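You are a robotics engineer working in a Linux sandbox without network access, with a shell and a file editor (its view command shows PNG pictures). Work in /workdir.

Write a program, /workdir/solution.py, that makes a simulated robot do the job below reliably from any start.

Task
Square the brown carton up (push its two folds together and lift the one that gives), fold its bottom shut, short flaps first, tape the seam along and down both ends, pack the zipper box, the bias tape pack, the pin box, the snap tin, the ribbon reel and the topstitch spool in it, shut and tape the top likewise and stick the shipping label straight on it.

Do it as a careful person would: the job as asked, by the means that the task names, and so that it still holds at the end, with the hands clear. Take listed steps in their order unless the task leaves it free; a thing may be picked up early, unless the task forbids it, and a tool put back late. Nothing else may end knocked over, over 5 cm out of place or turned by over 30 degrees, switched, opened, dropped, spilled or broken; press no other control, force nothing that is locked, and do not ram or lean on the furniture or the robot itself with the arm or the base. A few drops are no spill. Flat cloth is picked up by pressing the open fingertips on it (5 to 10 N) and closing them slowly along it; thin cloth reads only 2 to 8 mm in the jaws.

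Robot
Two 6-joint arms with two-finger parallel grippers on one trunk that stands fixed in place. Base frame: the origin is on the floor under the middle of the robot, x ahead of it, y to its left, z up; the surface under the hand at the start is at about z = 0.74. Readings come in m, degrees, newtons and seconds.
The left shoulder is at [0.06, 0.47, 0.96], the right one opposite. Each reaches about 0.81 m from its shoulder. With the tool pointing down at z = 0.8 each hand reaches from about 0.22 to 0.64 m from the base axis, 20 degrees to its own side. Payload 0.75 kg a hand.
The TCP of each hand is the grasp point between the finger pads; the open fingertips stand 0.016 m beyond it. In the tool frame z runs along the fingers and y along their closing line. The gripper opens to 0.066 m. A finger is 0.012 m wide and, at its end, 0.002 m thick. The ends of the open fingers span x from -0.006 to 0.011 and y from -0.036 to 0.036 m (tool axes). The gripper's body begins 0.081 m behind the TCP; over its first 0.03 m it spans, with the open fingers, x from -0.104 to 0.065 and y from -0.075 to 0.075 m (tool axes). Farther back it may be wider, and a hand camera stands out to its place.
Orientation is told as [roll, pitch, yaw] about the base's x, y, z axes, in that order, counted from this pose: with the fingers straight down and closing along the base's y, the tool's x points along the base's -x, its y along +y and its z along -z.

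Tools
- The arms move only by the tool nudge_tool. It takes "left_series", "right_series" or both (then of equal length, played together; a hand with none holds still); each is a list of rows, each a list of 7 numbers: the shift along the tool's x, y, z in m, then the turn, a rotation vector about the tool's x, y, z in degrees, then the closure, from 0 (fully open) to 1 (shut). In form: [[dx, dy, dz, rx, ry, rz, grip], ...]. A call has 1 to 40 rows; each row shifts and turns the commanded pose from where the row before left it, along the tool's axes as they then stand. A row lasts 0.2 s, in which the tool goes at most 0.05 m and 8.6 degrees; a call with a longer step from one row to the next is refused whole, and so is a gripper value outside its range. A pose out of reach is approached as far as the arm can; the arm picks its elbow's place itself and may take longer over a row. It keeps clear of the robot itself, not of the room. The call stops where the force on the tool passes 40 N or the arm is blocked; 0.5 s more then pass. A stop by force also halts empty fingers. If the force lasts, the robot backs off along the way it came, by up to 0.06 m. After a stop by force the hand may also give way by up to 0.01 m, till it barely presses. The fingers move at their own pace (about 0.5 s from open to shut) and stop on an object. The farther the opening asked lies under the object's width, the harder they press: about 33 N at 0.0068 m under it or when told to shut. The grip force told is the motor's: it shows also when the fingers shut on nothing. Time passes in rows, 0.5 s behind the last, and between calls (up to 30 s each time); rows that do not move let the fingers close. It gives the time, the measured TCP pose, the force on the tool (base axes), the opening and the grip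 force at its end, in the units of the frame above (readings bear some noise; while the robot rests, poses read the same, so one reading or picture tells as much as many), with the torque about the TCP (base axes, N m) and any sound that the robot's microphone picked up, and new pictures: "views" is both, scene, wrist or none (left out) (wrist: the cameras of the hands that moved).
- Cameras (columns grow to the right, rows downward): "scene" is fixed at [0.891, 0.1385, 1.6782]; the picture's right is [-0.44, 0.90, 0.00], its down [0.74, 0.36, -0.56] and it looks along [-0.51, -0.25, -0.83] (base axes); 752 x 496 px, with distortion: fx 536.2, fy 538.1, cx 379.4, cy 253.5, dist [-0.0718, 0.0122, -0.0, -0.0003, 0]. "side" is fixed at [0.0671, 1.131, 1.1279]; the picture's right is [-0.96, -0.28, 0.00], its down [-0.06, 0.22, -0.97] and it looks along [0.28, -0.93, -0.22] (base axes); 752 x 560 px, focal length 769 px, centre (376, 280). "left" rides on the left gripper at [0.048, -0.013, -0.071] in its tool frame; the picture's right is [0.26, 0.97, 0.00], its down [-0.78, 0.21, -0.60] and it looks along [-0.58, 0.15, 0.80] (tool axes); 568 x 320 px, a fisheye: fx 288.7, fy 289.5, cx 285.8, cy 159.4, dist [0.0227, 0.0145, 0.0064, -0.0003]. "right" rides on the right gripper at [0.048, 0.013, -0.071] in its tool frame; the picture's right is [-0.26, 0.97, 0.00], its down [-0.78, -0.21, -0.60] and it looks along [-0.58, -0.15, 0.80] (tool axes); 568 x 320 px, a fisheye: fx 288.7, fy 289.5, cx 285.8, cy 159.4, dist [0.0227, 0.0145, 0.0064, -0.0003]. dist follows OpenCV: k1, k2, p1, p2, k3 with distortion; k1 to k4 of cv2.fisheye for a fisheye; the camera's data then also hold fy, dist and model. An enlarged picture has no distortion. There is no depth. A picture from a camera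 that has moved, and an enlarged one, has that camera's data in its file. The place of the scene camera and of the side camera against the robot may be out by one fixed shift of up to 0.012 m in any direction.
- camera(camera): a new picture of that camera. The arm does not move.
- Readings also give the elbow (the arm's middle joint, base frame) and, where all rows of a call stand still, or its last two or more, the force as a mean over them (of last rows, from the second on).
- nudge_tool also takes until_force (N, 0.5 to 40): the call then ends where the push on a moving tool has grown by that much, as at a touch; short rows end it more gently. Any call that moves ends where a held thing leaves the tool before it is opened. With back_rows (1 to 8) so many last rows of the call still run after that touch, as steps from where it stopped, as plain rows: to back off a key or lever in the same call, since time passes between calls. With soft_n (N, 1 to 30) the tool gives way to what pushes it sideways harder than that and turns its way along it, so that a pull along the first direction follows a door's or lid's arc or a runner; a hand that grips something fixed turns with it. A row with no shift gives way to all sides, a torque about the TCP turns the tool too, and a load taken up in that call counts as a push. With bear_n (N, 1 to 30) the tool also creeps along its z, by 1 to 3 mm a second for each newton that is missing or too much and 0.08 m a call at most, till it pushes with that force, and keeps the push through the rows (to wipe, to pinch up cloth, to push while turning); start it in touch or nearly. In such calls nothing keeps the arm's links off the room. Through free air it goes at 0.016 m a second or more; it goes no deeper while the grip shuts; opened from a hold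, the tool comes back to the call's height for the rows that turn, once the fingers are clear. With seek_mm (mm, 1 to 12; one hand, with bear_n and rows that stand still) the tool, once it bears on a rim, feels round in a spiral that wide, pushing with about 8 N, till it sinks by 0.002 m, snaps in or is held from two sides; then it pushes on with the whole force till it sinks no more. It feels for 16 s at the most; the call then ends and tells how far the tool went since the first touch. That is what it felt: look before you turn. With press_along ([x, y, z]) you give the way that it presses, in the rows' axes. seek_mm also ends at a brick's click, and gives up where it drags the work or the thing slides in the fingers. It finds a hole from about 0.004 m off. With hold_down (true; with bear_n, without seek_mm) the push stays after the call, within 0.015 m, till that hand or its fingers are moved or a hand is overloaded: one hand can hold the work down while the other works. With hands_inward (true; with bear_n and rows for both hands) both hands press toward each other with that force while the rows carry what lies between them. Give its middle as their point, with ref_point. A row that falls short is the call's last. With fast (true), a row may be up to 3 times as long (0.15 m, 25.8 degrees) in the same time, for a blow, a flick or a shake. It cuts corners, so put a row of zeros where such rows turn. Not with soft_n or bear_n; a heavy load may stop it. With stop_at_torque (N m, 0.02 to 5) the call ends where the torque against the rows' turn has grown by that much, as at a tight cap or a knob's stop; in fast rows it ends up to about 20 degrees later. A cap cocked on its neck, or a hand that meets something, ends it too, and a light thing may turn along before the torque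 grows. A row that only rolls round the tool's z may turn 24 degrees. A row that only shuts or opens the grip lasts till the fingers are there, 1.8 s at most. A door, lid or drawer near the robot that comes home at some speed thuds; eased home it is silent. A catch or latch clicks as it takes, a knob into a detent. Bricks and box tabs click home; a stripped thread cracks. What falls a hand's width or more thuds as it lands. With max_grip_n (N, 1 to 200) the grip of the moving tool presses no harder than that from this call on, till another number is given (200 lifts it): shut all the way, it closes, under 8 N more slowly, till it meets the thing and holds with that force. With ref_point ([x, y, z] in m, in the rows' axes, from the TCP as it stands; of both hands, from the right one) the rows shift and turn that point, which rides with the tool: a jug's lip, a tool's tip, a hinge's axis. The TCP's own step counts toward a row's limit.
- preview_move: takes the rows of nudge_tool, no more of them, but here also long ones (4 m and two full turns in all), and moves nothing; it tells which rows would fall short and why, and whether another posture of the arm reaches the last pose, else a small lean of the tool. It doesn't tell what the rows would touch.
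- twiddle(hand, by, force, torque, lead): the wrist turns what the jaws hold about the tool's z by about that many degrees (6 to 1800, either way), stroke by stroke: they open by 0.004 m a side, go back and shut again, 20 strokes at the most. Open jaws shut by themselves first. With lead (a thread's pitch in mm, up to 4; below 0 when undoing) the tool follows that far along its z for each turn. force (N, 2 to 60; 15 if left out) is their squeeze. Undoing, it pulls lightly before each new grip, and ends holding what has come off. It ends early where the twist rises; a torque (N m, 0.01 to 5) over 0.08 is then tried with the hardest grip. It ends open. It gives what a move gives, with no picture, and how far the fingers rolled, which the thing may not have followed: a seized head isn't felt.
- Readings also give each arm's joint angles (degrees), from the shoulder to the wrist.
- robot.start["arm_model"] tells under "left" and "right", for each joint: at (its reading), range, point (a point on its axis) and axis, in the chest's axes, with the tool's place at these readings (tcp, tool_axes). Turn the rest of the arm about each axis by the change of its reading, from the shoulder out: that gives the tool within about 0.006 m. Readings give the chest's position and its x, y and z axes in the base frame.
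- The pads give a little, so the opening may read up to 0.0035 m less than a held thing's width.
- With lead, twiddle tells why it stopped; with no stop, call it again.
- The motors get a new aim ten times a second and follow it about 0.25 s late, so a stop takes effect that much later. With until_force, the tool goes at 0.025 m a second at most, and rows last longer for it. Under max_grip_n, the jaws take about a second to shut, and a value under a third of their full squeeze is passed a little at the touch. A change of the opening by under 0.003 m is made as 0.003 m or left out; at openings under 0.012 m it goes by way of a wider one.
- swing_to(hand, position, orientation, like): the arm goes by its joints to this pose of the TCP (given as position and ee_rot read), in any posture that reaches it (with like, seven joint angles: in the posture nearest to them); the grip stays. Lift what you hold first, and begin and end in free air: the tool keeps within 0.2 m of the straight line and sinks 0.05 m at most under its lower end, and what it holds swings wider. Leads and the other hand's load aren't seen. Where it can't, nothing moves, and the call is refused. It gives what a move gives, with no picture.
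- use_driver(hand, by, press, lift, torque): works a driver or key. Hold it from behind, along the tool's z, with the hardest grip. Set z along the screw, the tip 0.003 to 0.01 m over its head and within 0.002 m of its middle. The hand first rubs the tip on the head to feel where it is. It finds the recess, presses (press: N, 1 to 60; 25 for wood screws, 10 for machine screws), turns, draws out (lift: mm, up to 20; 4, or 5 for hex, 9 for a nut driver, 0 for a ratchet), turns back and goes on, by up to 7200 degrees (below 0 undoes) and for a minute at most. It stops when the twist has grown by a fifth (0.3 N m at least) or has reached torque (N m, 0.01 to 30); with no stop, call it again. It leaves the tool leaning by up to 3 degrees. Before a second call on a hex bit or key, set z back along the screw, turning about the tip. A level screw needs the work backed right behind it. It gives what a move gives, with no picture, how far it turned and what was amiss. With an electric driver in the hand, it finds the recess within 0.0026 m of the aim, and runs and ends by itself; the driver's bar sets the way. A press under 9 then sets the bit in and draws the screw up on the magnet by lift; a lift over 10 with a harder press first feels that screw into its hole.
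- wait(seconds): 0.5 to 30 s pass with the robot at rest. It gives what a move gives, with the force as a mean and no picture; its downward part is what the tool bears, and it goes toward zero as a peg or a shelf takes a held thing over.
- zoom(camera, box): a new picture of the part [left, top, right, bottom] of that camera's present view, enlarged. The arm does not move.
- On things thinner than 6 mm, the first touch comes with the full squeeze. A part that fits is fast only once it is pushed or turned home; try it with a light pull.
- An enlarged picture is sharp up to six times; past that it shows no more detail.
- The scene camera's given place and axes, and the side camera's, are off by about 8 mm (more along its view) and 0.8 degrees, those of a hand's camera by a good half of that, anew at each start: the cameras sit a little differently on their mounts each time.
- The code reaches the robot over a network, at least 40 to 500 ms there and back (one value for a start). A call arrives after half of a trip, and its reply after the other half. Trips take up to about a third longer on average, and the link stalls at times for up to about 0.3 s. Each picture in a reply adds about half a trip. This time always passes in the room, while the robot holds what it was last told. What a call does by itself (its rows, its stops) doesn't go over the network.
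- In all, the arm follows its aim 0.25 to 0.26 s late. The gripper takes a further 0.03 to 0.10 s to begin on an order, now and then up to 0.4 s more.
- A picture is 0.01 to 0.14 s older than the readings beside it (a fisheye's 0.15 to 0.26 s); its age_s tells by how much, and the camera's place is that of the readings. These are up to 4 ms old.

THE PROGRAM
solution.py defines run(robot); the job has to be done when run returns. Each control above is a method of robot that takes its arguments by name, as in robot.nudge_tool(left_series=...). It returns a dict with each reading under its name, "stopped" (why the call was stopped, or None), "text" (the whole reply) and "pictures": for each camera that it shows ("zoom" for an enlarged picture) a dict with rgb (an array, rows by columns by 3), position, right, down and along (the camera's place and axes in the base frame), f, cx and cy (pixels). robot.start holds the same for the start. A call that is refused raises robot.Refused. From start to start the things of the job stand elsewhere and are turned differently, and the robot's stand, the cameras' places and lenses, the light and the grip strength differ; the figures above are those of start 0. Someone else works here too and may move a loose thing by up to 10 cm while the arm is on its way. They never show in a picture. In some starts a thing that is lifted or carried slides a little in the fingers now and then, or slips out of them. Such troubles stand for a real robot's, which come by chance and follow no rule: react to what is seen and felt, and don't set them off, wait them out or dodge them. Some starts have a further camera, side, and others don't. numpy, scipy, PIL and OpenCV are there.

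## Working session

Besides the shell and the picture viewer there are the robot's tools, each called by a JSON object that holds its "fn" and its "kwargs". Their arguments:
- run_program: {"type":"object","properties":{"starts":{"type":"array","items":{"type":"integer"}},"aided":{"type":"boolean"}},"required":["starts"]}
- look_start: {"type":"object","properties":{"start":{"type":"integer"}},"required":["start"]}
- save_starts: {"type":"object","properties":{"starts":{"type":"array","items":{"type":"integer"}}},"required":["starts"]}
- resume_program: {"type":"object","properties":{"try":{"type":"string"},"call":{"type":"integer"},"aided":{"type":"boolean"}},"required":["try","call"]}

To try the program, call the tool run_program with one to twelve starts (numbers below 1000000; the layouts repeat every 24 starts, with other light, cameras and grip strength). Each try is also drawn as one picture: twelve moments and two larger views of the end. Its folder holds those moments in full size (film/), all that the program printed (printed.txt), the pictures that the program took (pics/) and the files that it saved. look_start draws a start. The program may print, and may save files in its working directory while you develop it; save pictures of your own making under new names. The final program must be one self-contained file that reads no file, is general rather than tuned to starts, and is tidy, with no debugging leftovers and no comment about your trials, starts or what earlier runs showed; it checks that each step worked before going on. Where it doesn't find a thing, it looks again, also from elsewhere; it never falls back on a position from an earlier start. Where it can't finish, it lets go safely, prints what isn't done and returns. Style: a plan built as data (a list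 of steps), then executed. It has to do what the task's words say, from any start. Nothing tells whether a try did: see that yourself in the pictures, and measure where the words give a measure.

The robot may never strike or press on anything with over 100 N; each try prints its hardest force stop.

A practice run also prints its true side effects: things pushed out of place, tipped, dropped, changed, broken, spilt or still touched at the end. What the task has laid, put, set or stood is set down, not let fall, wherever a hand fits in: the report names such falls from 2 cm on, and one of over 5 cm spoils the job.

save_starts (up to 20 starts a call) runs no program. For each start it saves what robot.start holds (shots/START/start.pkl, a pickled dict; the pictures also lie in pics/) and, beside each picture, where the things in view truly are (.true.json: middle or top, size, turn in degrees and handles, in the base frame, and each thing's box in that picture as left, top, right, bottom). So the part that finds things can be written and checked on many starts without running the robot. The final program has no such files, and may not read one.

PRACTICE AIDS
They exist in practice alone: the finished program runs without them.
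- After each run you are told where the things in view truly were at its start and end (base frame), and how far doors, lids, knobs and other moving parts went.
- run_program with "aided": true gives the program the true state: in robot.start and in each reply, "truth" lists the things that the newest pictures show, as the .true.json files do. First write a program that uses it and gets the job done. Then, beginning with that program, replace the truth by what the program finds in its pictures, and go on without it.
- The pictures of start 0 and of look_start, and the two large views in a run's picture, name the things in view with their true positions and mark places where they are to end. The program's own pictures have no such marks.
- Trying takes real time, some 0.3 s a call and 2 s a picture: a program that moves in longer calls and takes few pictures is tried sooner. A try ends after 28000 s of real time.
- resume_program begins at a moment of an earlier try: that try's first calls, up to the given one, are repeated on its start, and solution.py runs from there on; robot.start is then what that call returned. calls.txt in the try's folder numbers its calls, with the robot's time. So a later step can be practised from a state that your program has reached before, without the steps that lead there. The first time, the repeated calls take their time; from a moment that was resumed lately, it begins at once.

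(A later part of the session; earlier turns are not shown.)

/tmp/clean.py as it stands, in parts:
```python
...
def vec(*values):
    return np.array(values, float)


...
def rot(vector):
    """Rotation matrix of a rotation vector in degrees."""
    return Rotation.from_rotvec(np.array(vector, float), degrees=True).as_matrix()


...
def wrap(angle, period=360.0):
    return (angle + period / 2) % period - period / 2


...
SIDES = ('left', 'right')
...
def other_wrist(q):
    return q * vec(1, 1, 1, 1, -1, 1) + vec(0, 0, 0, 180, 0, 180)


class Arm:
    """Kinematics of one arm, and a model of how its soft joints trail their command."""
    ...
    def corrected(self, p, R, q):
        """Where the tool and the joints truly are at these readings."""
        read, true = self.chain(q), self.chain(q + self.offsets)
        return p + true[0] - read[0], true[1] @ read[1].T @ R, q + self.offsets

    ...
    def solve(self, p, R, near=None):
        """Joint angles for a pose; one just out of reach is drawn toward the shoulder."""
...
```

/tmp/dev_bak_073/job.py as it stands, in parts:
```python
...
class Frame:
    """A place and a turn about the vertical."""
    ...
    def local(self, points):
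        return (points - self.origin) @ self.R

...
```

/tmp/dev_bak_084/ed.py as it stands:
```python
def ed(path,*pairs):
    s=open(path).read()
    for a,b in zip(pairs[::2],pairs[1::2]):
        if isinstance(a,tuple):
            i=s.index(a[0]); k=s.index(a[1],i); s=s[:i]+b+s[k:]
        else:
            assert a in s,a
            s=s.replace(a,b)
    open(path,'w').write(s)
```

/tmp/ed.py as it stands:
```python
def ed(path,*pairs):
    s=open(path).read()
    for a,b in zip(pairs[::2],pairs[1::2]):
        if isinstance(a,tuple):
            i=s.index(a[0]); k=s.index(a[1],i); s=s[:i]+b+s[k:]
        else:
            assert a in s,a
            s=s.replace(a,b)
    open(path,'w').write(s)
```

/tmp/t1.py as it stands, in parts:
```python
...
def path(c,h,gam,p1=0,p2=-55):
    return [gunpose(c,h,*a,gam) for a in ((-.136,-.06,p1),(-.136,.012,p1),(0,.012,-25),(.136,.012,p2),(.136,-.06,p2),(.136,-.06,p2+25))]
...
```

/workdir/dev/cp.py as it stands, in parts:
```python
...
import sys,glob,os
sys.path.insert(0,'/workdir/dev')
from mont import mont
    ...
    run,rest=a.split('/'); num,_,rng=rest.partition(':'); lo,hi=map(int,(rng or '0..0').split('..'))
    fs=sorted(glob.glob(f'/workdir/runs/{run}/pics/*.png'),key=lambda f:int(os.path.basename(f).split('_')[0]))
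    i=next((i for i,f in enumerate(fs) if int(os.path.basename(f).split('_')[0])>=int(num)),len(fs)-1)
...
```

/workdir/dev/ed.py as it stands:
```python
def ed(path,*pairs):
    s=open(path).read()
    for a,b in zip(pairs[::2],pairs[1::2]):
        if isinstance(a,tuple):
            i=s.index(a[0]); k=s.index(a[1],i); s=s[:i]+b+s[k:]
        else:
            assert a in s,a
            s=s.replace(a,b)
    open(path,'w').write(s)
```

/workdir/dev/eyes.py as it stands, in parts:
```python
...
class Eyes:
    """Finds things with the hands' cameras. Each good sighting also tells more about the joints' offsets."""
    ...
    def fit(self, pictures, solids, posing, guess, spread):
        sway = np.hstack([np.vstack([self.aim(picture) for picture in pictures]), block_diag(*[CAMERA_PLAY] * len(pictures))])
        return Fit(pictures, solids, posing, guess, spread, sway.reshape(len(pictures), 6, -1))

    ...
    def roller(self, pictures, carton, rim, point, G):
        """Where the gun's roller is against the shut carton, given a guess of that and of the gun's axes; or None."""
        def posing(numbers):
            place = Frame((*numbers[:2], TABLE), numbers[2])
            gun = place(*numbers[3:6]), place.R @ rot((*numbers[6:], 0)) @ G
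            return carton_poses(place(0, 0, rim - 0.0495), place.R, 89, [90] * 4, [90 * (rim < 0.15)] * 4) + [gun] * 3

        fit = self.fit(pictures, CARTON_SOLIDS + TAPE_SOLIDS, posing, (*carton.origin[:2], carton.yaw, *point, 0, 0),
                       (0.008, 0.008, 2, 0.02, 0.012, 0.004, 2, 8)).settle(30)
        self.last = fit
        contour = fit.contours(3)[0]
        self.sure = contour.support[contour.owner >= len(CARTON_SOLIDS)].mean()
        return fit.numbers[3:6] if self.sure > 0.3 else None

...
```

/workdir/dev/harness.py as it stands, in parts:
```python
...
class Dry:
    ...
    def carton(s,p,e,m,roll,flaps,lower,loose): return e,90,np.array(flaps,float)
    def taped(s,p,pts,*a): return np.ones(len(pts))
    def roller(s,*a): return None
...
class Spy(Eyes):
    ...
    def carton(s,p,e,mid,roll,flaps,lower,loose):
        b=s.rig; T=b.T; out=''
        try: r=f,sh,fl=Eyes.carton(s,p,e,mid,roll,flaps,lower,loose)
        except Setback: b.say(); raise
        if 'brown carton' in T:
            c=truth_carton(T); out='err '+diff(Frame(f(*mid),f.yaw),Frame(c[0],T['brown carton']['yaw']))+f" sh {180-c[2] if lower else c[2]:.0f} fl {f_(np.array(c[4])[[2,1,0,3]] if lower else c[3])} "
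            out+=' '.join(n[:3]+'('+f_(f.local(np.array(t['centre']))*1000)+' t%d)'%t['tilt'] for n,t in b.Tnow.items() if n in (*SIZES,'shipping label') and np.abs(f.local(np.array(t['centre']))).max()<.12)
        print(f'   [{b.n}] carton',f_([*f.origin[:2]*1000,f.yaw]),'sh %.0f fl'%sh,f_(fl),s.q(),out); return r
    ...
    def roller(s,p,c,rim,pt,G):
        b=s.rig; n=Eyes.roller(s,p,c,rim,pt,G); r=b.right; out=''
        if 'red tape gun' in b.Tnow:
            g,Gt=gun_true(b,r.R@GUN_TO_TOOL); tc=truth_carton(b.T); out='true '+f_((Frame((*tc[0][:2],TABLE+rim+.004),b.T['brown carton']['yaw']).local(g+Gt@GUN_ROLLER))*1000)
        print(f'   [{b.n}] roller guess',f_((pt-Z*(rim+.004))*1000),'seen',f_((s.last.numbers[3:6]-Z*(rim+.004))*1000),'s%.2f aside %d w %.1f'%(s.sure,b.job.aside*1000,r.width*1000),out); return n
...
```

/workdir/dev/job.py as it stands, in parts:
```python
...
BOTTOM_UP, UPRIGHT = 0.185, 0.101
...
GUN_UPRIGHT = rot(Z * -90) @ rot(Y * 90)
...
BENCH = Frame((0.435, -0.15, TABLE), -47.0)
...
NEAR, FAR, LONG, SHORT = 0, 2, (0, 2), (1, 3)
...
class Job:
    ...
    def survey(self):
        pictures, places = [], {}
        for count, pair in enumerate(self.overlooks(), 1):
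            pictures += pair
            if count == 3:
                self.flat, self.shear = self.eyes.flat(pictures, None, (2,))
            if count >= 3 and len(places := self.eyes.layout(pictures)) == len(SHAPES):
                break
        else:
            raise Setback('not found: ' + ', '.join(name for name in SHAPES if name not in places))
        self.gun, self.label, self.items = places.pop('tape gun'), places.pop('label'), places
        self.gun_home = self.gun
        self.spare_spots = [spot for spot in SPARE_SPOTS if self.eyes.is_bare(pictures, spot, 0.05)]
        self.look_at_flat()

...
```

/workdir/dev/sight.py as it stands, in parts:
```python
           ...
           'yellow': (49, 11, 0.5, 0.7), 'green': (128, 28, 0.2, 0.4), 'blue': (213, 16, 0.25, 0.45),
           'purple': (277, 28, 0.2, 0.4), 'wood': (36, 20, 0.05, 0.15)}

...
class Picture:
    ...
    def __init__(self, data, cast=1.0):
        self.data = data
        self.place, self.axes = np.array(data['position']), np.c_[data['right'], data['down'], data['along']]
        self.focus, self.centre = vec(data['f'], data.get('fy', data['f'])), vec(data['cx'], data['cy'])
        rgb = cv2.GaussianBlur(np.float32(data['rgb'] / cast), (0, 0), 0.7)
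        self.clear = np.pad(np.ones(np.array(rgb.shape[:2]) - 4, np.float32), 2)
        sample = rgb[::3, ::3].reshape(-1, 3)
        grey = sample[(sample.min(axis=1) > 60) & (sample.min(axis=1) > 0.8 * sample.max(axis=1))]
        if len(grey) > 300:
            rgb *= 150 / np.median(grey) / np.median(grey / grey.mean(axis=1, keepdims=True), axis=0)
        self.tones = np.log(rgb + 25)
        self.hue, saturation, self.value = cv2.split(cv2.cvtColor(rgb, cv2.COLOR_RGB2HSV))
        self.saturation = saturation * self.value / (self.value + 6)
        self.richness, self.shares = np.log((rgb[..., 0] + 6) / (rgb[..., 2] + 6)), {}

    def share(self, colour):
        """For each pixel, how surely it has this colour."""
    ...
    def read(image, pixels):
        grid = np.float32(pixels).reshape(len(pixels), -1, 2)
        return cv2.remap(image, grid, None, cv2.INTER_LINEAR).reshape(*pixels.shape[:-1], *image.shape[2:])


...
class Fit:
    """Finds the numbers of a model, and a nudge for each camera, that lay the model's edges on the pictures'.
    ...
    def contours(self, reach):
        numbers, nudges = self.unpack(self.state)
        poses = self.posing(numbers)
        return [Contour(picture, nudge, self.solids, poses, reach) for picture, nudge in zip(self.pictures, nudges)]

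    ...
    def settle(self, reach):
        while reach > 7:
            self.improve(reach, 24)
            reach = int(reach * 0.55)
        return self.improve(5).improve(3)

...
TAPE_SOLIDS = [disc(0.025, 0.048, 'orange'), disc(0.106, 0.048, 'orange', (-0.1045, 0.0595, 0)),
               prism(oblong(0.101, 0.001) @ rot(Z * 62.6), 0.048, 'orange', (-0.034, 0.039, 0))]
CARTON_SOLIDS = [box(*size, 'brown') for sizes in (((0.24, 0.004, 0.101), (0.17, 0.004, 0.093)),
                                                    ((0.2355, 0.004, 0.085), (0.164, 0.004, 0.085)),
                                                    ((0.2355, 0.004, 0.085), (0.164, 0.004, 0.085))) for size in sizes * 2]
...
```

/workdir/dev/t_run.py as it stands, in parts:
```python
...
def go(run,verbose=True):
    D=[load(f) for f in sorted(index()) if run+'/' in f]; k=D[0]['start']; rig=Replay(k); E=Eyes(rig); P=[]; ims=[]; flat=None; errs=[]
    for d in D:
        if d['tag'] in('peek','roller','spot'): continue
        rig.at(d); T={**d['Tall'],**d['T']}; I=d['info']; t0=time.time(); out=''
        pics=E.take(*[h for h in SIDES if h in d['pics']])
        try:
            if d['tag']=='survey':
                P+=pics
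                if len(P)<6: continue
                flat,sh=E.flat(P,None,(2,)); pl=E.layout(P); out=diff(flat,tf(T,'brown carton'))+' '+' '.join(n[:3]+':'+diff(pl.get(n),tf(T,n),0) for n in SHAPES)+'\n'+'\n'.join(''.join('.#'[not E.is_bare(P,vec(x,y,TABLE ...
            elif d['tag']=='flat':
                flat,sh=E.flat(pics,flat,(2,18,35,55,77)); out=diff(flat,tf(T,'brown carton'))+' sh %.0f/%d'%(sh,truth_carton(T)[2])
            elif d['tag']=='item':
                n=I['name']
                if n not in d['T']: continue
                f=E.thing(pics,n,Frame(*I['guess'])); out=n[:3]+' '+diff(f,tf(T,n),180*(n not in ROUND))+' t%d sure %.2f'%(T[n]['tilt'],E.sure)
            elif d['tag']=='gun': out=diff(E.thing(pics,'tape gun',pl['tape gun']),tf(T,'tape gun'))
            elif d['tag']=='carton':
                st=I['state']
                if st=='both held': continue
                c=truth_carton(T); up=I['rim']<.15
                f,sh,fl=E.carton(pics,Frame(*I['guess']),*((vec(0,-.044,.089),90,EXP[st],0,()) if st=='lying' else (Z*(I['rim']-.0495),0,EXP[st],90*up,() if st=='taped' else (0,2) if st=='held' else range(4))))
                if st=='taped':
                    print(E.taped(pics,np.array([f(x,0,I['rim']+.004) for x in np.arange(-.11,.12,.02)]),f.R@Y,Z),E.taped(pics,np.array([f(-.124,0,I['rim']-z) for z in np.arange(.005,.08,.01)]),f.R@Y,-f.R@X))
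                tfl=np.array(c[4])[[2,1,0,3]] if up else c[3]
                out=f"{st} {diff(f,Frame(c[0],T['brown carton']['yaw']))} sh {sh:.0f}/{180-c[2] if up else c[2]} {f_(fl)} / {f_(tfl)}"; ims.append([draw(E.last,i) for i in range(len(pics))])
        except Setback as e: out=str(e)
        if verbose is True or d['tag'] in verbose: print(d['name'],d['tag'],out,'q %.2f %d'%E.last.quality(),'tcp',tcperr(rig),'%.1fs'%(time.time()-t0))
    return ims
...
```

View /tmp/m.png

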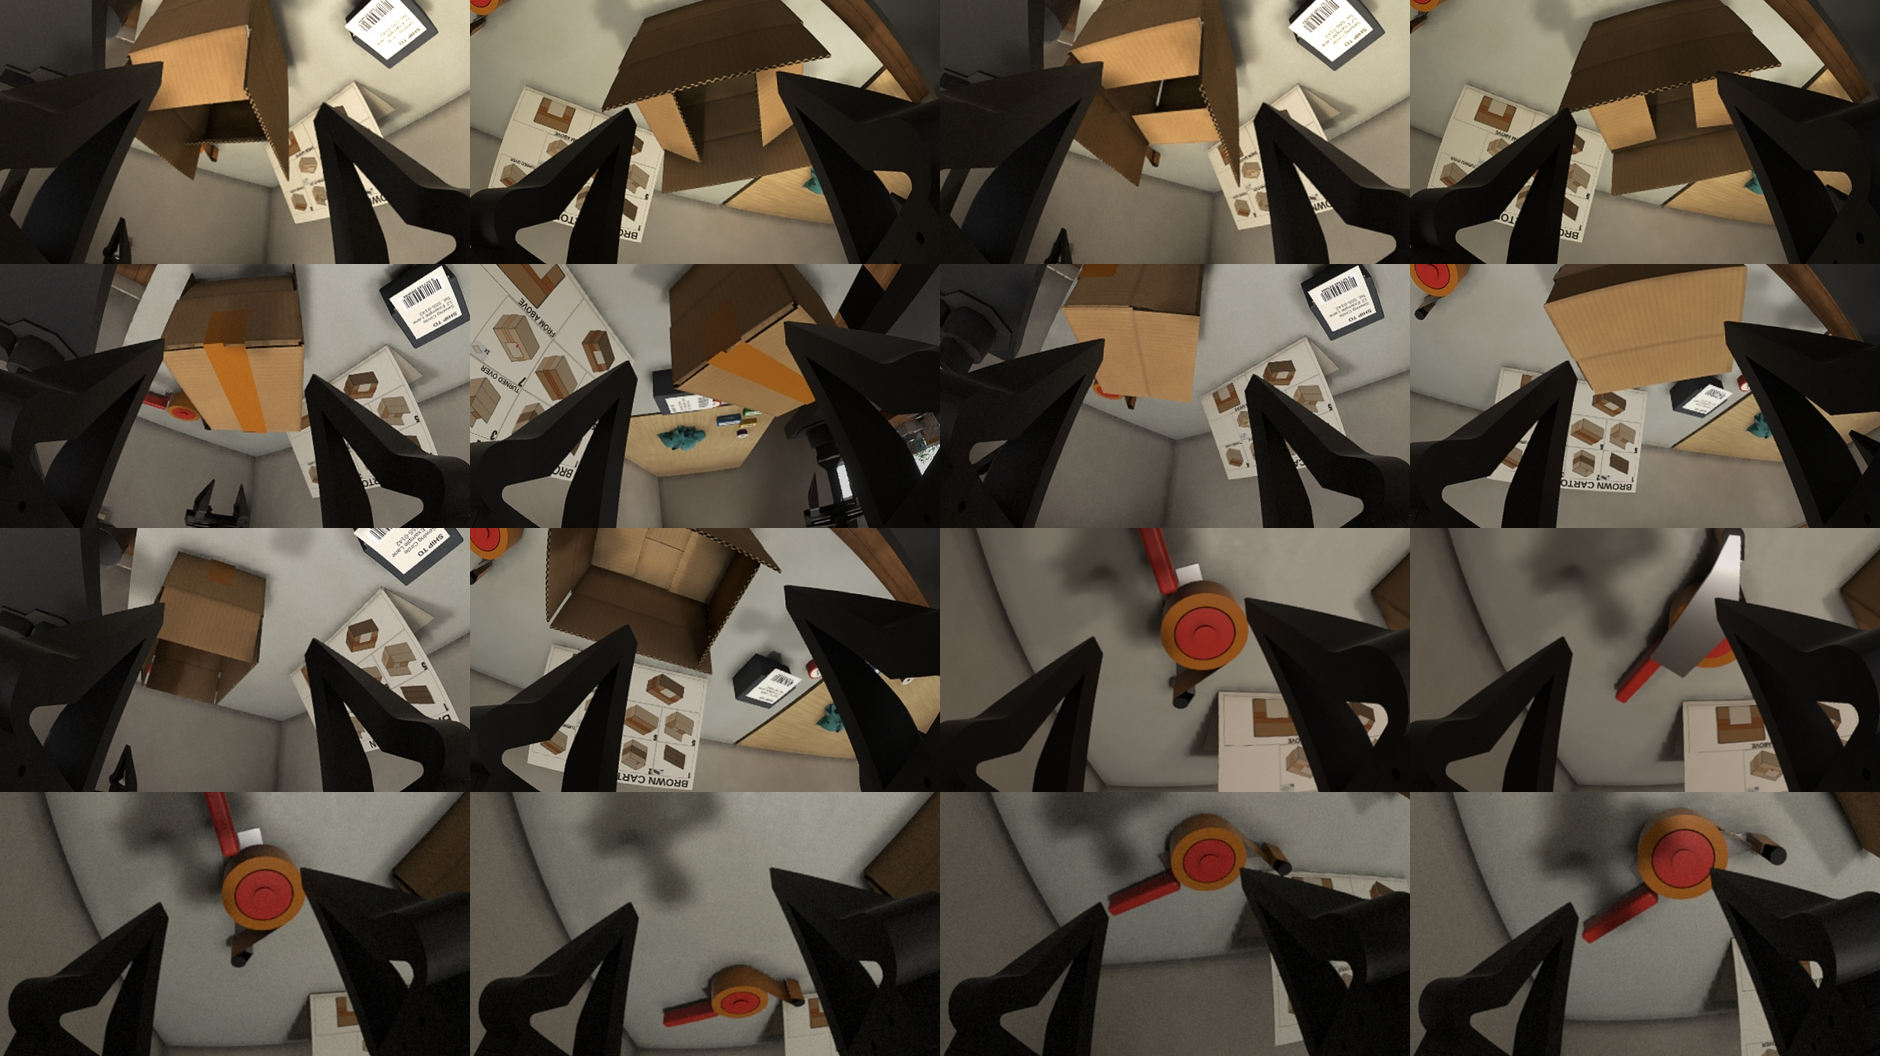

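```bash
cd /workdir; export OMP_NUM_THREADS=1 OPENBLAS_NUM_THREADS=1; grep -n "TAPE_SOLIDS" -B1 -A4 dev/sight.py | head -30; grep -n "CARTON_SOLIDS" -A6 dev/sight.py | head -24; sed -n '/^class Fit/,/^# ----/p' dev/sight.py | head -130; cat > dev/cr.py <<'E'
"""offline rig for the pictures of a clean run"""
import sys,glob,json,os,pickle
sys.path.insert(0,'/workdir/dev')
from job import *
np.set_printoptions(precision=2,suppress=True,linewidth=190)
S=pickle.load(open('/workdir/shots/0/start.pkl','rb'))
MOUNT={}
for h in SIDES:
    a=Arm(h); a.read(S); d=S['pictures'][h]; MOUNT[h]=((np.array(d['position'])-a.told[0])@a.told[1],a.told[1].T@np.c_[d['right'],d['down'],d['along']])
class CR:
    def __init__(s,run):
        s.fs=sorted((f[:-4] for f in glob.glob(f'/workdir/runs/{run}/pics/*.png') if 'left' in f or 'right' in f),key=lambda f:int(os.path.basename(f).split('_')[0]))
        s.nums=[int(os.path.basename(f).split('_')[0]) for f in s.fs]
        s.arms={h:Arm(h) for h in SIDES}; s.left,s.right=s.arms.values(); s.pics={}
        s.load(0); s.load(1); s.reply=dict(pictures=dict(s.pics)); s.eyes=Eyes(s)
    def load(s,i):
        f=s.fs[i]; h=f.split('_')[-1]; d=json.load(open(f+'.json')); d['rgb']=cv2.imread(f+'.png')[...,::-1].copy(); s.pics[h]=d
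        R=Rotation.from_matrix(np.c_[d['right'],d['down'],d['along']]@MOUNT[h][1].T).as_matrix(); p=d['position']-R@MOUNT[h][0]
        a=s.arms[h]; q=a.solve(p,R)
        if abs(q[3])>135: q=wrap(other_wrist(q))
        a.told=(p,R,q); a.p,a.R,a.q=a.corrected(*a.told); a.width=.066; return h
    def call(s,name,camera): return dict(pictures=s.pics)
    def take(s,*idx): return s.eyes.take(*[s.load(i) for i in idx])
    def index(s,n): return s.nums.index(n)
E
cat > /tmp/chk.py <<'E'
from cr import *
def job(a):
    k,n,rim=a; r=CR(f'085_start{k}'); e=r.eyes; i=r.index(n); P=r.take(i-3,i-2)
    c=e.carton(P,Frame(BENCH(.02,0,0),-44),Z*(rim-.0495),0,[90]*4,90*(rim==UPRIGHT),())[0]
    P+=r.take(i-1,i); ac=c.R@Y
    top=e.taped(P,np.array([c(x,0,rim+.004) for x in np.linspace(-.108,.108,12)]),ac,Z)
    legs=[e.taped(P,np.array([c(end*.124,0,rim-z) for z in (.004,.012,.02,.028,.036,.044,.052,.06,.07)]),ac,c.R@X*end) for end in (1,-1)]
    l=BENCH.local(c.origin)*1000
    return f'{k}:{n} at {l[0]:.0f},{l[1]:.0f},{c.yaw+47:.0f} top {np.nanmin(top):.2f} far {legs[0]} near {legs[1]}'
B,U=BOTTOM_UP,UPRIGHT
import multiprocessing as mp
L=[(25,366,B),(25,469,B),(25,876,U),(25,975,U),(30,373,B),(34,397,B),(31,362,B),(31,475,B),(31,858,U),(33,425,B),(33,799,U),(24,342,B),(26,364,B)]
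for k in (27,29,32,35):
    r=CR(f'085_start{k}'); ns=[n for n,f in zip(r.nums,r.fs) if f.endswith('right') and (d:=json.load(open(f+'.json')))['along'][1]>.4 and d['along'][0]<.25]
    L+=[(k,n,rim) for n,rim in zip(ns,(B,U))]
with mp.Pool(2) as p: print('\n'.join(p.map(job,L)))
E
cd dev; time PYTHONPATH=. python3 /tmp/chk.py
```

```text
340-
341:TAPE_SOLIDS = [disc(0.025, 0.048, 'orange'), disc(0.106, 0.048, 'orange', (-0.1045, 0.0595, 0)),
342-               prism(oblong(0.101, 0.001) @ rot(Z * 62.6), 0.048, 'orange', (-0.034, 0.039, 0))]
343-
344-CARTON_SOLIDS = [box(*size, 'brown') for sizes in (((0.24, 0.004, 0.101), (0.17, 0.004, 0.093)),
345-                                                    ((0.2355, 0.004, 0.085), (0.164, 0.004, 0.085)),
344:CARTON_SOLIDS = [box(*size, 'brown') for sizes in (((0.24, 0.004, 0.101), (0.17, 0.004, 0.093)),
345-                                                    ((0.2355, 0.004, 0.085), (0.164, 0.004, 0.085)),
346-                                                    ((0.2355, 0.004, 0.085), (0.164, 0.004, 0.085))) for size in sizes * 2]
347-
348-
349-def carton_poses(middle, R, shear, bottom, top):
350-    """The four walls, from the front one round to the left, then the bottom flaps and the top flaps in that order."""
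class Fit:
    """Finds the numbers of a model, and a nudge for each camera, that lay the model's edges on the pictures'.

    `posing` gives the solids' poses for the numbers; `spread` tells how far these may be from their guess.
    `sway` gives each camera's nudge for further unknowns, which have a spread of one."""

    def __init__(self, pictures, solids, posing, guess, spread, sway):
        self.pictures, self.solids, self.posing = pictures, solids, posing
        self.guess, self.spread, self.sway = np.array(guess, float), np.array(spread, float), np.array(sway)
        self.state, self.count = np.zeros(len(guess) + self.sway.shape[2]), len(guess)

    def unpack(self, state):
        return self.guess + self.spread * state[:self.count], self.sway @ state[self.count:]

    @property
    def numbers(self):
        return self.unpack(self.state)[0]

    def contours(self, reach):
        numbers, nudges = self.unpack(self.state)
        poses = self.posing(numbers)
        return [Contour(picture, nudge, self.solids, poses, reach) for picture, nudge in zip(self.pictures, nudges)]

    def slopes(self, contours):
        """How the edges move with each unknown."""
        numbers, nudges = self.unpack(self.state)
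        steady, moved = self.posing(numbers), [self.posing(numbers + step) for step in np.diag(self.spread) * 1e-4]
        blocks = []
        for contour, nudge, sway in zip(contours, nudges, self.sway):
            by_camera = np.array([contour.shifts(nudge + step, steady) for step in np.eye(6) * 1e-4]).T
            blocks.append(np.column_stack([contour.shifts(nudge, poses) for poses in moved] + [by_camera @ sway]))
        return np.vstack(blocks) / 1e-4

    def improve(self, reach, starts=1):
        contours = self.contours(reach)
        J = self.slopes(contours)
        offsets, strengths, weights = (np.concatenate([getattr(contour, name) for contour in contours])
                                       for name in ('offsets', 'strengths', 'weight'))
        steps = np.random.default_rng(0).normal(size=(starts, len(self.state)))
        steps *= (np.linspace(0, 0.6 * reach, starts) / (np.linalg.norm(steps @ J.T, axis=1) / np.sqrt(len(J) + 1) + 1e-9))[:, None]
        for blur in np.geomspace(max(1.2, reach / 3), 1.2, 10):
            likely = strengths * np.exp(-0.5 * ((offsets - (steps @ J.T)[..., None]) / blur) ** 2)
            total = likely.sum(axis=2) + 1e-9
            pull = J.T * (0.3 * weights * total / (total + 0.15) / blur ** 2)[:, None]
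            aims = (likely * offsets).sum(axis=2) / total
            steps = np.linalg.solve(pull @ J + np.eye(len(self.state)), pull @ aims[..., None] - self.state[:, None])[..., 0]
        scores = 0.3 * np.log1p(total / 0.15) @ weights - 0.5 * ((self.state + steps) ** 2).sum(axis=1)
        self.state, self.information = self.state + steps[scores.argmax()], pull[scores.argmax()] @ J
        return self

    def settle(self, reach):
        while reach > 7:
            self.improve(reach, 24)
            reach = int(reach * 0.55)
        return self.improve(5).improve(3)

    def evidence(self):
        """For each edge point: its weight, how well the picture bears it out, and whether it is against another colour."""
        contours = self.contours(3)
        return [np.concatenate([getattr(contour, name) for contour in contours]) for name in ('weight', 'support', 'free')]

    def quality(self):
        """The share of the edges that the pictures bear out, and how many edge points there are."""
        weights, support, _ = self.evidence()
        return support @ weights / (weights.sum() + 1e-6), weights.sum()

    def score(self, bars=(0.35, 0.35)):
        weights, support, free = self.evidence()
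        return weights @ (support - np.where(free, *bars))

    def sweep(self, index, values):
        """Sets one number to the best of these values; in doubt, to one near its guess."""
        def score(value):
            self.guess[index], self.state[index] = value, 0
            return self.score((0.75, 0.5)) - min(5, abs(value - expected) / 6)

        expected = self.guess[index]
        score(max(values, key=score))


# ---------------------------------------------------------------- shapes of the job's thingsTraceback (most recent call last):
  File "/tmp/chk.py", line 1, in <module>
    from cr import *
  File "/workdir/dev/cr.py", line 4, in <module>
    from job import *
  File "/workdir/dev/job.py", line 4, in <module>
    from eyes import *
  File "/workdir/dev/eyes.py", line 1, in <module>
    from sight import *
  File "/workdir/dev/sight.py", line 2, in <module>
    import cv2
ModuleNotFoundError: No module named 'cv2'

real	0m0.309s
user	0m0.219s
sys	0m0.044s
```

```bash
cd /workdir/dev; export OMP_NUM_THREADS=1 OPENBLAS_NUM_THREADS=1; cp /tmp/chk.py t_chk.py; time python3 t_chk.py; sed -n '/^class Contour/,/^class Fit/p' sight.py
```

```text
25:366 at 26,-3,6 top -0.01 far [ 0.38  0.39  0.36  0.38  0.36  0.36  0.36  0.04 -0.  ] near [ 0.09  0.01  0.02  0.05  0.01  0.02  0.   -0.02  0.01]
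25:469 at 51,-3,11 top 0.93 far [ 0.17  0.17  0.18  0.15  0.15  0.15  0.15 -0.01 -0.01] near [0.77 0.54 0.56 0.44 0.43 0.43 0.41 0.23 0.06]
25:876 at 22,4,6 top -0.01 far [0.28 0.27 0.27 0.27 0.25 0.26 0.28 0.25 0.21] near [ 0.28  0.01 -0.03  0.    0.03  0.13  0.26  0.25  0.23]
25:975 at 38,6,8 top 0.89 far [0.29 0.25 0.25 0.27 0.23 0.26 0.26 0.26 0.21] near [0.38 0.15 0.22 0.23 0.23 0.21 0.18 0.22 0.28]
30:373 at 35,6,10 top 0.92 far [0.45 0.29 0.23 0.22 0.17 0.15 0.12 0.03 0.01] near [ 0.82  0.75  0.67  0.68  0.49  0.03 -0.    0.02  0.01]
34:397 at 39,-0,6 top 0.92 far [ 0.08  0.05  0.1   0.16  0.08  0.11  0.03 -0.01 -0.05] near [0.79 0.59 0.53 0.52 0.49 0.46 0.43 0.11 0.01]
31:362 at 36,-4,5 top 0.95 far [ 0.35  0.31  0.34  0.32  0.33  0.31  0.14  0.02 -0.  ] near [1.   0.81 0.8  0.78 0.52 0.01 0.   0.01 0.  ]
31:475 at 4,-5,6 top 0.95 far [ 0.37  0.32  0.35  0.36  0.32  0.29  0.2  -0.02  0.02] near [ 1.02  0.99  0.96  0.95  0.14 -0.   -0.01 -0.01 -0.01]
31:858 at 24,-0,3 top -0.01 far [0.29 0.29 0.25 0.22 0.25 0.3  0.26 0.28 0.23] near [ 0.02 -0.    0.    0.01  0.   -0.   -0.    0.07  0.4 ]
33:425 at 34,-10,7 top 0.92 far [ 0.25  0.17  0.15  0.13  0.11  0.09  0.07  0.01 -0.  ] near [0.98 0.73 0.64 0.62 0.62 0.58 0.49 0.22 0.  ]
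33:799 at 22,1,4 top 0.89 far [0.32 0.27 0.27 0.27 0.27 0.32 0.29 0.3  0.23] near [0.32 0.34 0.33 0.3  0.31 0.28 0.25 0.26 0.29]
24:342 at 9,-12,2 top 0.93 far [ 0.36  0.34  0.33  0.32  0.28  0.29  0.23 -0.01 -0.02] near [ 0.97  0.85  0.82  0.79  0.75  0.73  0.68  0.28 -0.  ]
26:364 at 32,-7,4 top 0.91 far [0.31 0.28 0.28 0.24 0.28 0.28 0.   0.01 0.  ] near [0.81 0.79 0.71 0.67 0.65 0.66 0.58 0.24 0.01]
27:307 at 17,-25,4 top 0.90 far [0.5  0.23 0.22 0.21 0.21 0.23 0.21 0.1  0.02] near [1.21 1.15 1.08 1.05 1.12 1.07 1.13 0.38 0.01]
27:692 at -0,26,7 top 0.93 far [0.57 0.24 0.26 0.25 0.23 0.23 0.27 0.24 0.22] near [0.68 0.68 0.63 0.54 0.52 0.43 0.39 0.39 0.4 ]
29:383 at 38,-10,6 top 0.91 far [ 0.35  0.1   0.1   0.13  0.12  0.15  0.14  0.04 -0.04] near [0.95 0.89 0.85 0.79 0.8  0.78 0.78 0.24 0.01]
29:740 at 23,10,6 top 0.90 far [0.31 0.29 0.28 0.29 0.26 0.31 0.38 0.31 0.27] near [0.58 0.59 0.6  0.59 0.54 0.55 0.5  0.49 0.47]
35:349 at 13,-8,2 top 0.89 far [ 0.3   0.31  0.31  0.27  0.31  0.28  0.04 -0.02 -0.01] near [1.   0.88 0.87 0.79 0.8  0.77 0.76 0.53 0.01]
35:706 at 17,-4,1 top 0.89 far [0.28 0.25 0.25 0.27 0.27 0.31 0.28 0.27 0.23] near [0.6  0.56 0.53 0.52 0.49 0.47 0.45 0.44 0.42]
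class Contour:
    """The edges of posed solids that a picture shows, and the picture's edges across them within a reach."""

    def __init__(self, picture, nudge, solids, poses, reach):
        eye = picture.pose(nudge)[0]
        pixel = np.linalg.norm(np.mean([p for p, _ in poses], axis=0) - eye) / picture.focus[0]
        parts = [solid.edges((eye - p) @ R, 7 * pixel) for solid, (p, R) in zip(solids, poses)]
        owner = np.concatenate([np.full(len(part[0]), index) for index, part in enumerate(parts)])
        local, ways, outline = map(np.concatenate, zip(*parts))
        points = placed(poses, owner, local)
        ways = placed(poses, owner, local + ways) - points
        out = np.cross(ways, points - eye)
        middles = placed(poses, owner, np.array([solid.corners.mean(axis=0) for solid in solids])[owner])
        out *= np.sign(np.einsum('ni,ni->n', out, points - middles))[:, None]
        out *= pixel / (np.linalg.norm(out, axis=1, keepdims=True) + 1e-12)
        pixels = picture.project(points, nudge)
        along = picture.project(points + 0.01 * ways, nudge) - pixels
        along /= np.linalg.norm(along, axis=1, keepdims=True) + 1e-12
        across = along[:, ::-1] * (1, -1)
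        across *= np.sign(np.einsum('ni,ni->n', across, picture.project(points + out, nudge) - pixels))[:, None]
        distance = np.linalg.norm(points - eye, axis=1)
        seen = (1 - first_hits(solids, poses, eye, points + 0.3 * out * outline[:, None])[1]) * distance < 0.0015
        behind, share = first_hits(solids, poses, eye, points + 2.5 * out)
        colours = np.array([solid.colour for solid in solids])
        alike = np.isfinite(share) & (colours[behind] == colours[owner])
        seam = alike & outline & (np.abs(share - 1) * distance < 0.009)
        weight = np.array([solid.weight for solid in solids])[owner] * np.where(seam, 0.4, 1)
        weight = weight * np.where(outline, 1, np.array([solid.rims for solid in solids])[owner])
        keep = seen & (weight > 0) & (picture.read(picture.clear, pixels) > 0.9)
        self.picture, self.owner, self.local, self.weight = picture, owner[keep], local[keep], weight[keep]
        self.pixels, self.across, self.free = pixels[keep], across[keep], ~alike[keep]
        self.offsets, self.strengths = np.zeros((2, keep.sum(), 5))
        if keep.any():
            self.search(along[keep], colours[self.owner], reach)

    def search(self, along, colours, reach):
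        picture, steps = self.picture, np.arange(-reach - 4, reach + 5)
        grid = (self.pixels[:, None, None] + steps[:, None, None] * self.across[:, None, None]
                + vec(-2.5, 0, 2.5)[:, None] * along[:, None, None])
        tones = picture.read(picture.tones, grid)
        rises = tones[:, 2:] - tones[:, :-2]
        rises = rises + 2 * (rises - rises.mean(axis=-1, keepdims=True))
        mean = np.linalg.norm(rises.mean(axis=2), axis=-1)
        contrast = mean * np.clip(1.3 - np.linalg.norm(rises.std(axis=2), axis=-1) / (mean + 1e-6), 0, 1)[...]
        share = np.zeros(grid.shape[:2])
        for colour in set(colours):
            share[colours == colour] = picture.read(picture.share(colour), grid[colours == colour]).mean(axis=2)
        inner, outer = share[:, 1:-7], share[:, 7:-1]
        gate = np.where(self.free[:, None], 0.25 * inner + 0.75 * np.clip(inner - outer, 0, 1), np.minimum(inner, outer) * 0.6)
        clear = picture.read(picture.clear, grid[:, :, 1])
        before, here, after = mean[:, 2:-4], mean[:, 3:-3], mean[:, 4:-2]
        strength = ((here >= before) & (here > after)) * (0.08 + gate) * clear[:, 4:-4]
        strength *= 1 - np.exp(-(contrast[:, 3:-3] / 0.12) ** 2)
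        offsets = steps[4:-4] + 0.5 * (after - before) / np.maximum(2 * here - before - after, 1e-6)
        best = np.argsort(-strength, axis=1)[:, :5]
        self.offsets, self.strengths = np.take_along_axis(offsets, best, 1), np.take_along_axis(strength, best, 1)

    def shifts(self, nudge, poses):
        """How far the edges move across themselves with other poses."""
        return ((self.picture.project(placed(poses, self.owner, self.local), nudge) - self.pixels) * self.across).sum(axis=1)

    @property
    def support(self):
        """For each edge point, how well an edge of the picture lies on it."""
        return np.minimum(1, (self.strengths * np.exp(-self.offsets ** 2 / 6)).max(axis=1, initial=0) / 0.4)


class Fit:
real	0m6.836s
user	0m10.585s
sys	0m0.427s
```

```bash
cd /workdir/dev; export OMP_NUM_THREADS=1 OPENBLAS_NUM_THREADS=1; cat > t_rol.py <<'E'
from cr import *
B,U=BOTTOM_UP,UPRIGHT
A=(.11,.032,40); A2=(.112,.032,42); P1=(.105,.012,24); P2=(.08,.012,8); P3=(.055,.012,-5); P4=(.028,.012,-18); H=lambda p:(p[0],.028,p[2])
L=[(25,B,[256,275,278,280,282,285,287,290],[A,A2,P1,P2,H(P2),P3,P4,H(P4)]),(25,U,[776,795,798,800,802,805,807],[A,A2,P1,P2,H(P2),P3,P4]),
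(31,U,[761,779,782,784,786,790,792],[A,A2,P1,P2,H(P2),P3,P4]),(31,U,[887,914,916,918,920],[A,P1,P2,P3,P4]),(30,B,[299,318,321,324,326,329,331],[A,A2,P1,P2,H(P2),P3,P4]),
(27,B,[237,256,259,261,263,265],[A,A2,P1,P2,P3,P4]),(33,U,[732,751,754,756,758,760],[A,A2,P1,P2,P3,P4]),(34,B,[324,343,346,348,350,352],[A,A2,P1,P2,P3,P4])]
def job(a):
    k,rim,ns,ps=a; r=CR(f'085_start{k}'); e=r.eyes; i=r.index(ns[0]); j=max(j for j in range(i) if r.fs[j].endswith('left'))
    for jj in (j-4,):
        try: e.carton(r.take(jj,jj+1),BENCH,Z*(rim-.0495),0,[0,90,0,90],90*(rim==U),LONG)
        except Setback: pass
    P=r.take(j,j+1); c=e.carton(P,BENCH,Z*(rim-.0495),0,[90]*4,90*(rim==U),())[0]; out=f'{k} '; ims=[]
    r.right.p=vec(0,-2,0)
    for n,(x,z,pitch) in zip(ns,ps):
        P=r.take(r.index(n)); G=rot(Y*pitch)@GUN_UPRIGHT; out+=f'\n   {n}: '
        s=e.roller(P,c,rim,vec(x+.005,0,rim+.004+z),G); f=e.last
        out+='None' if s is None else '%.0f,%.0f'%tuple(s[:2]*1000); out+=' sure %.2f'%e.sure+getattr(e,'dbg','')
        im=P[0].data['rgb'].copy(); ct=f.contours(3)[0]
        im=np.uint8(np.clip((im/255)**.7*280,0,255))
        for px,o in zip(ct.pixels,ct.owner): cv2.circle(im,tuple(np.int32(px.round())),1,(0,255,0) if o>=len(CARTON_SOLIDS) else (0,100,255),-1)
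        im=im[60:290,165:400].copy(); cv2.putText(im,f'{k}:{n} '+('None' if s is None else '%.0f'%(s[1]*1000)),(3,14),0,.5,(0,255,0),1); ims.append(im[...,::-1])
    return out,np.hstack(ims+[ims[0]*0]*(8-len(ims)))
import multiprocessing as mp
with mp.Pool(2) as p: R=p.map(job,L)
if sys.argv[1:]: print('\n'.join(o for o,_ in R))
cv2.imwrite('/tmp/m.png',np.vstack([i for _,i in R]))
E
time python3 t_rol.py
```

```text
real	0m18.807s
user	0m36.163s
sys	0m0.248s
```

View /tmp/m.png

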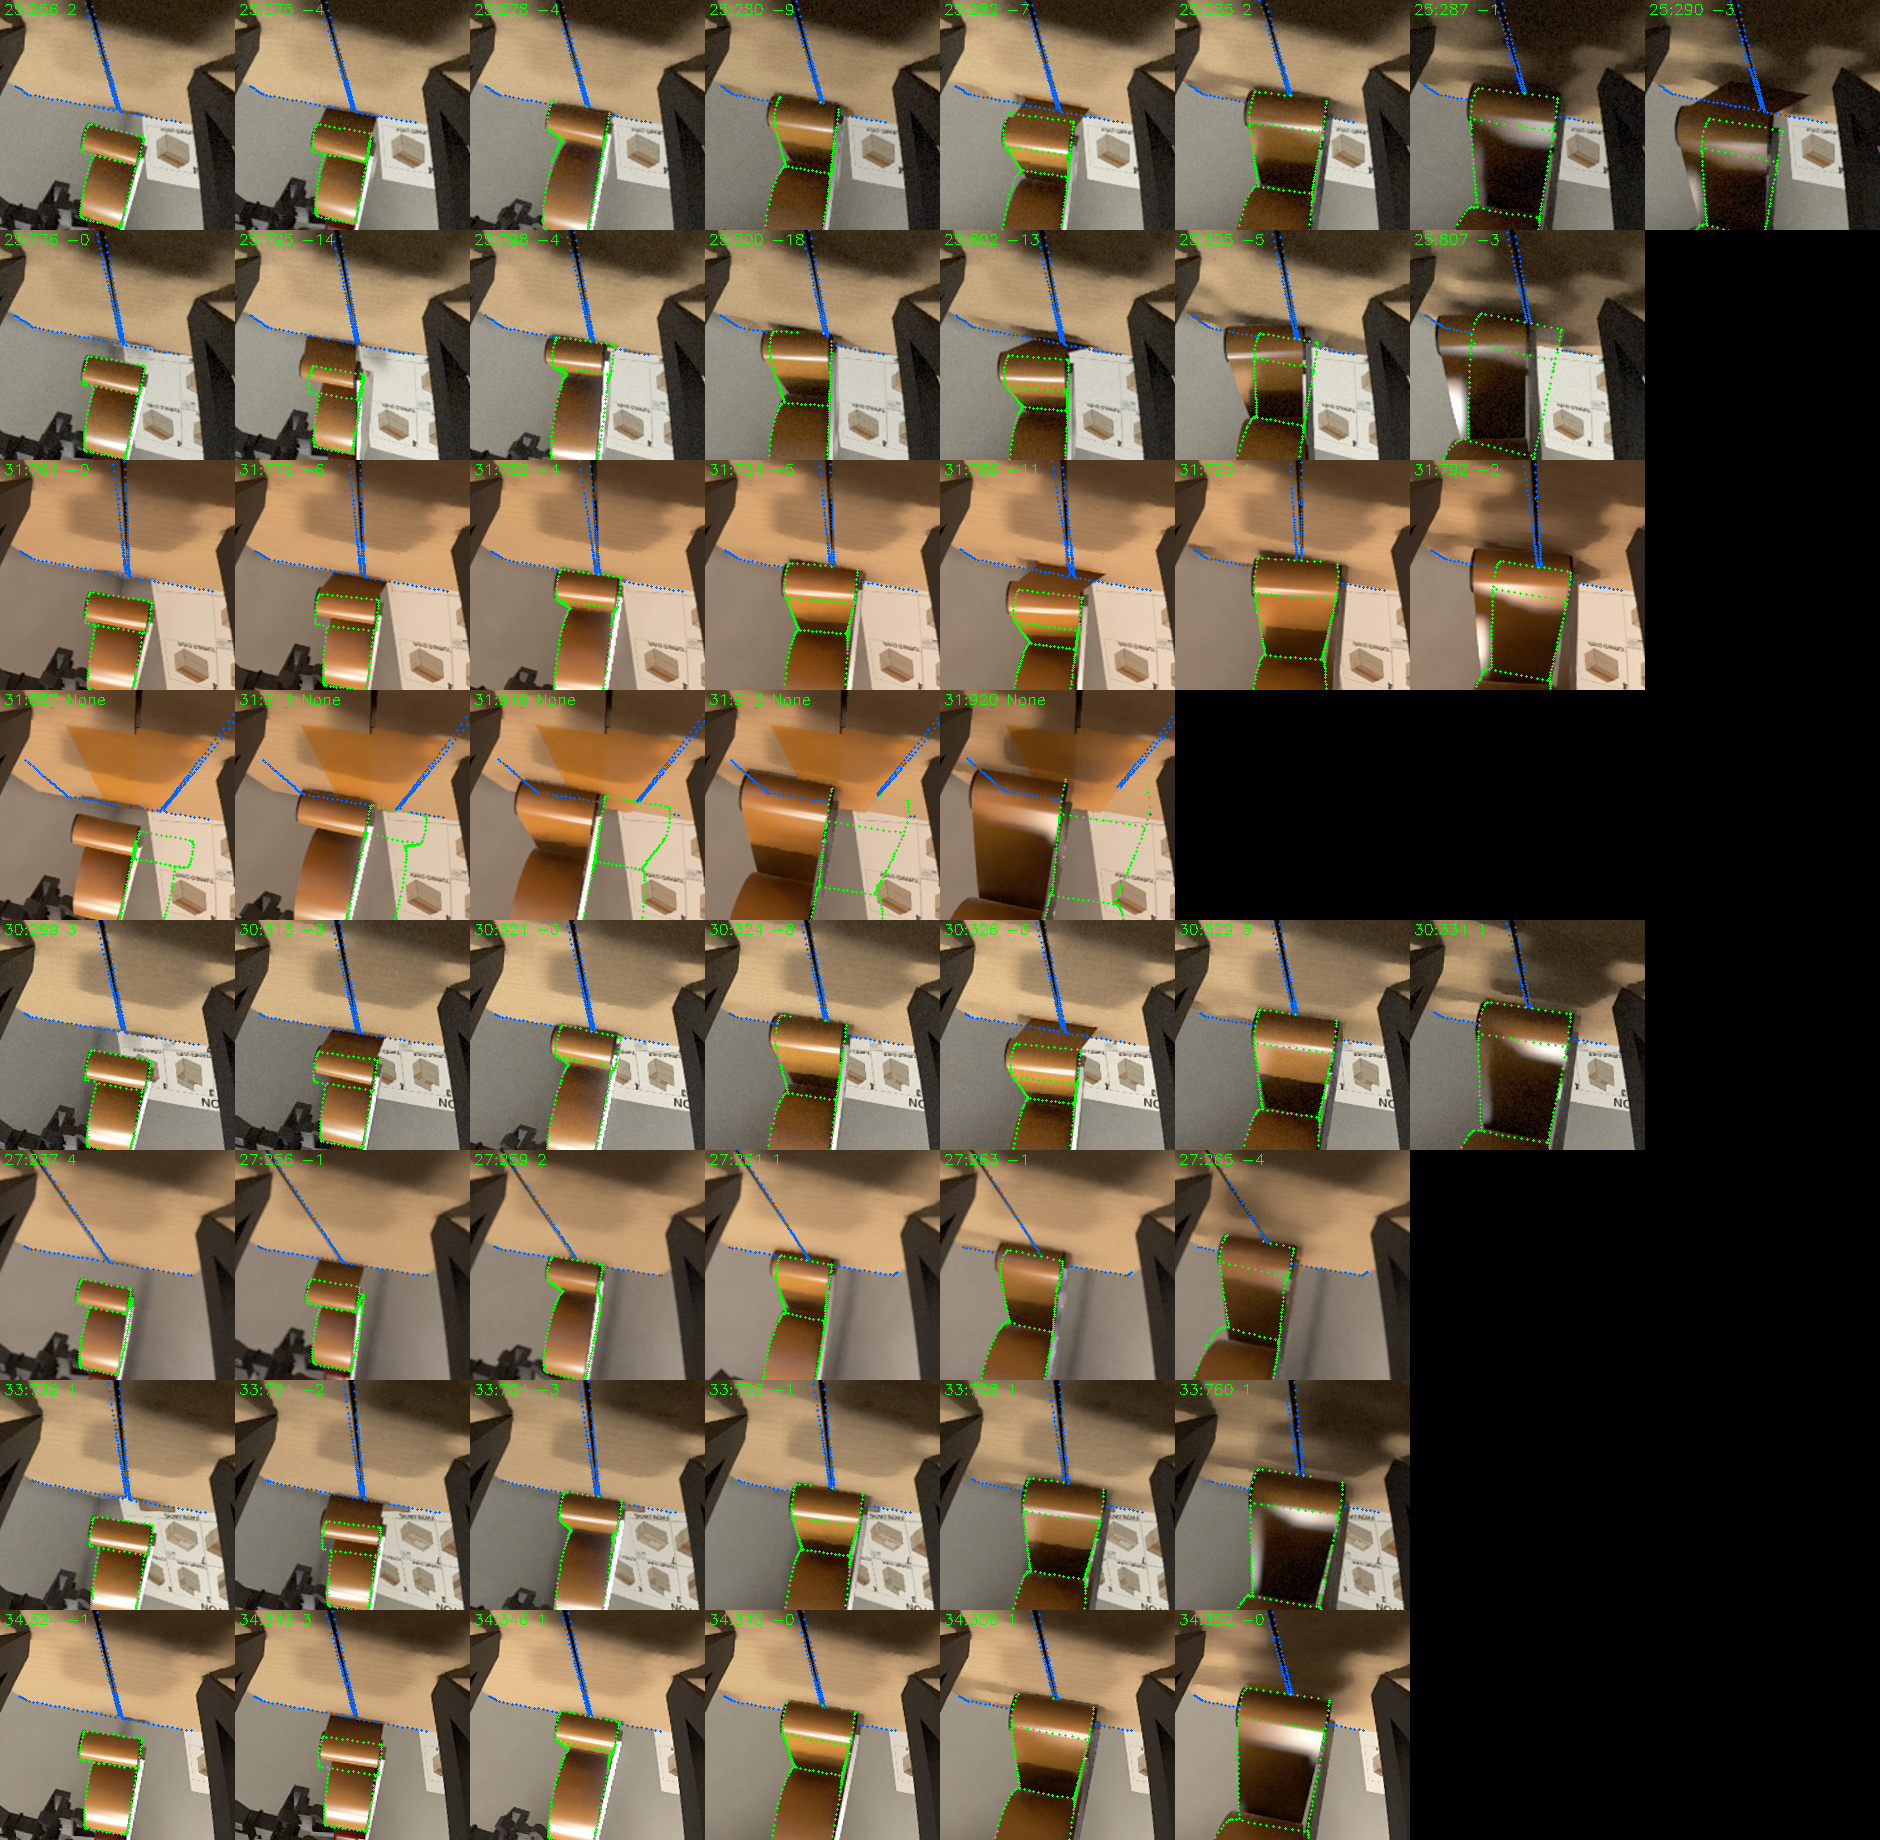

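```bash
cd /workdir/dev; export OMP_NUM_THREADS=1 OPENBLAS_NUM_THREADS=1; cp -r /workdir/dev /tmp/dev_bak_085; python3 - <<'E'
from ed import ed
ed('sight.py',
'''        gate = np.where(self.free[:, None], 0.25 * inner + 0.75 * np.clip(inner - outer, 0, 1), np.minimum(inner, outer) * 0.6)
''','''        gate = np.where(self.free[:, None], 0.25 * inner + 0.75 * np.clip(inner - outer, 0, 1), np.minimum(inner, outer) * 0.6)
        tape = picture.read(picture.share('tape'), grid).mean(axis=2) * (~self.free & (colours == 'brown'))[:, None]
''',
'''        strength *= 1 - np.exp(-(contrast[:, 3:-3] / 0.12) ** 2)
''','''        strength *= (1 - np.exp(-(contrast[:, 3:-3] / 0.12) ** 2)) * (1 - np.abs(tape[:, :-8] - tape[:, 8:]))
''',
"""'wood': (36, 20, 0.05, 0.15)}""","""'wood': (36, 20, 0.05, 0.15), 'tape': (30, 16, 0.55, 0.68)}""")
ed('eyes.py',
'''        fit = self.fit(pictures, CARTON_SOLIDS + TAPE_SOLIDS, posing, (*carton.origin[:2], carton.yaw, *point, 0, 0),
                       (0.008, 0.008, 2, 0.02, 0.012, 0.004, 2, 8)).settle(30)
''','''        fit = max((self.fit(pictures, CARTON_SOLIDS + TAPE_SOLIDS, posing,
                            (*carton.origin[:2], carton.yaw, *point + Y * aside, 200 * aside, 0),
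                            (0.008, 0.008, 2, 0.02, 0.008, 0.004, 3, 8)).settle(24) for aside in (-0.024, -0.012, 0, 0.012)),
                  key=Fit.score)
''')
E
time python3 t_rol.py
```

```text
real	0m26.008s
user	0m50.829s
sys	0m0.236s
```

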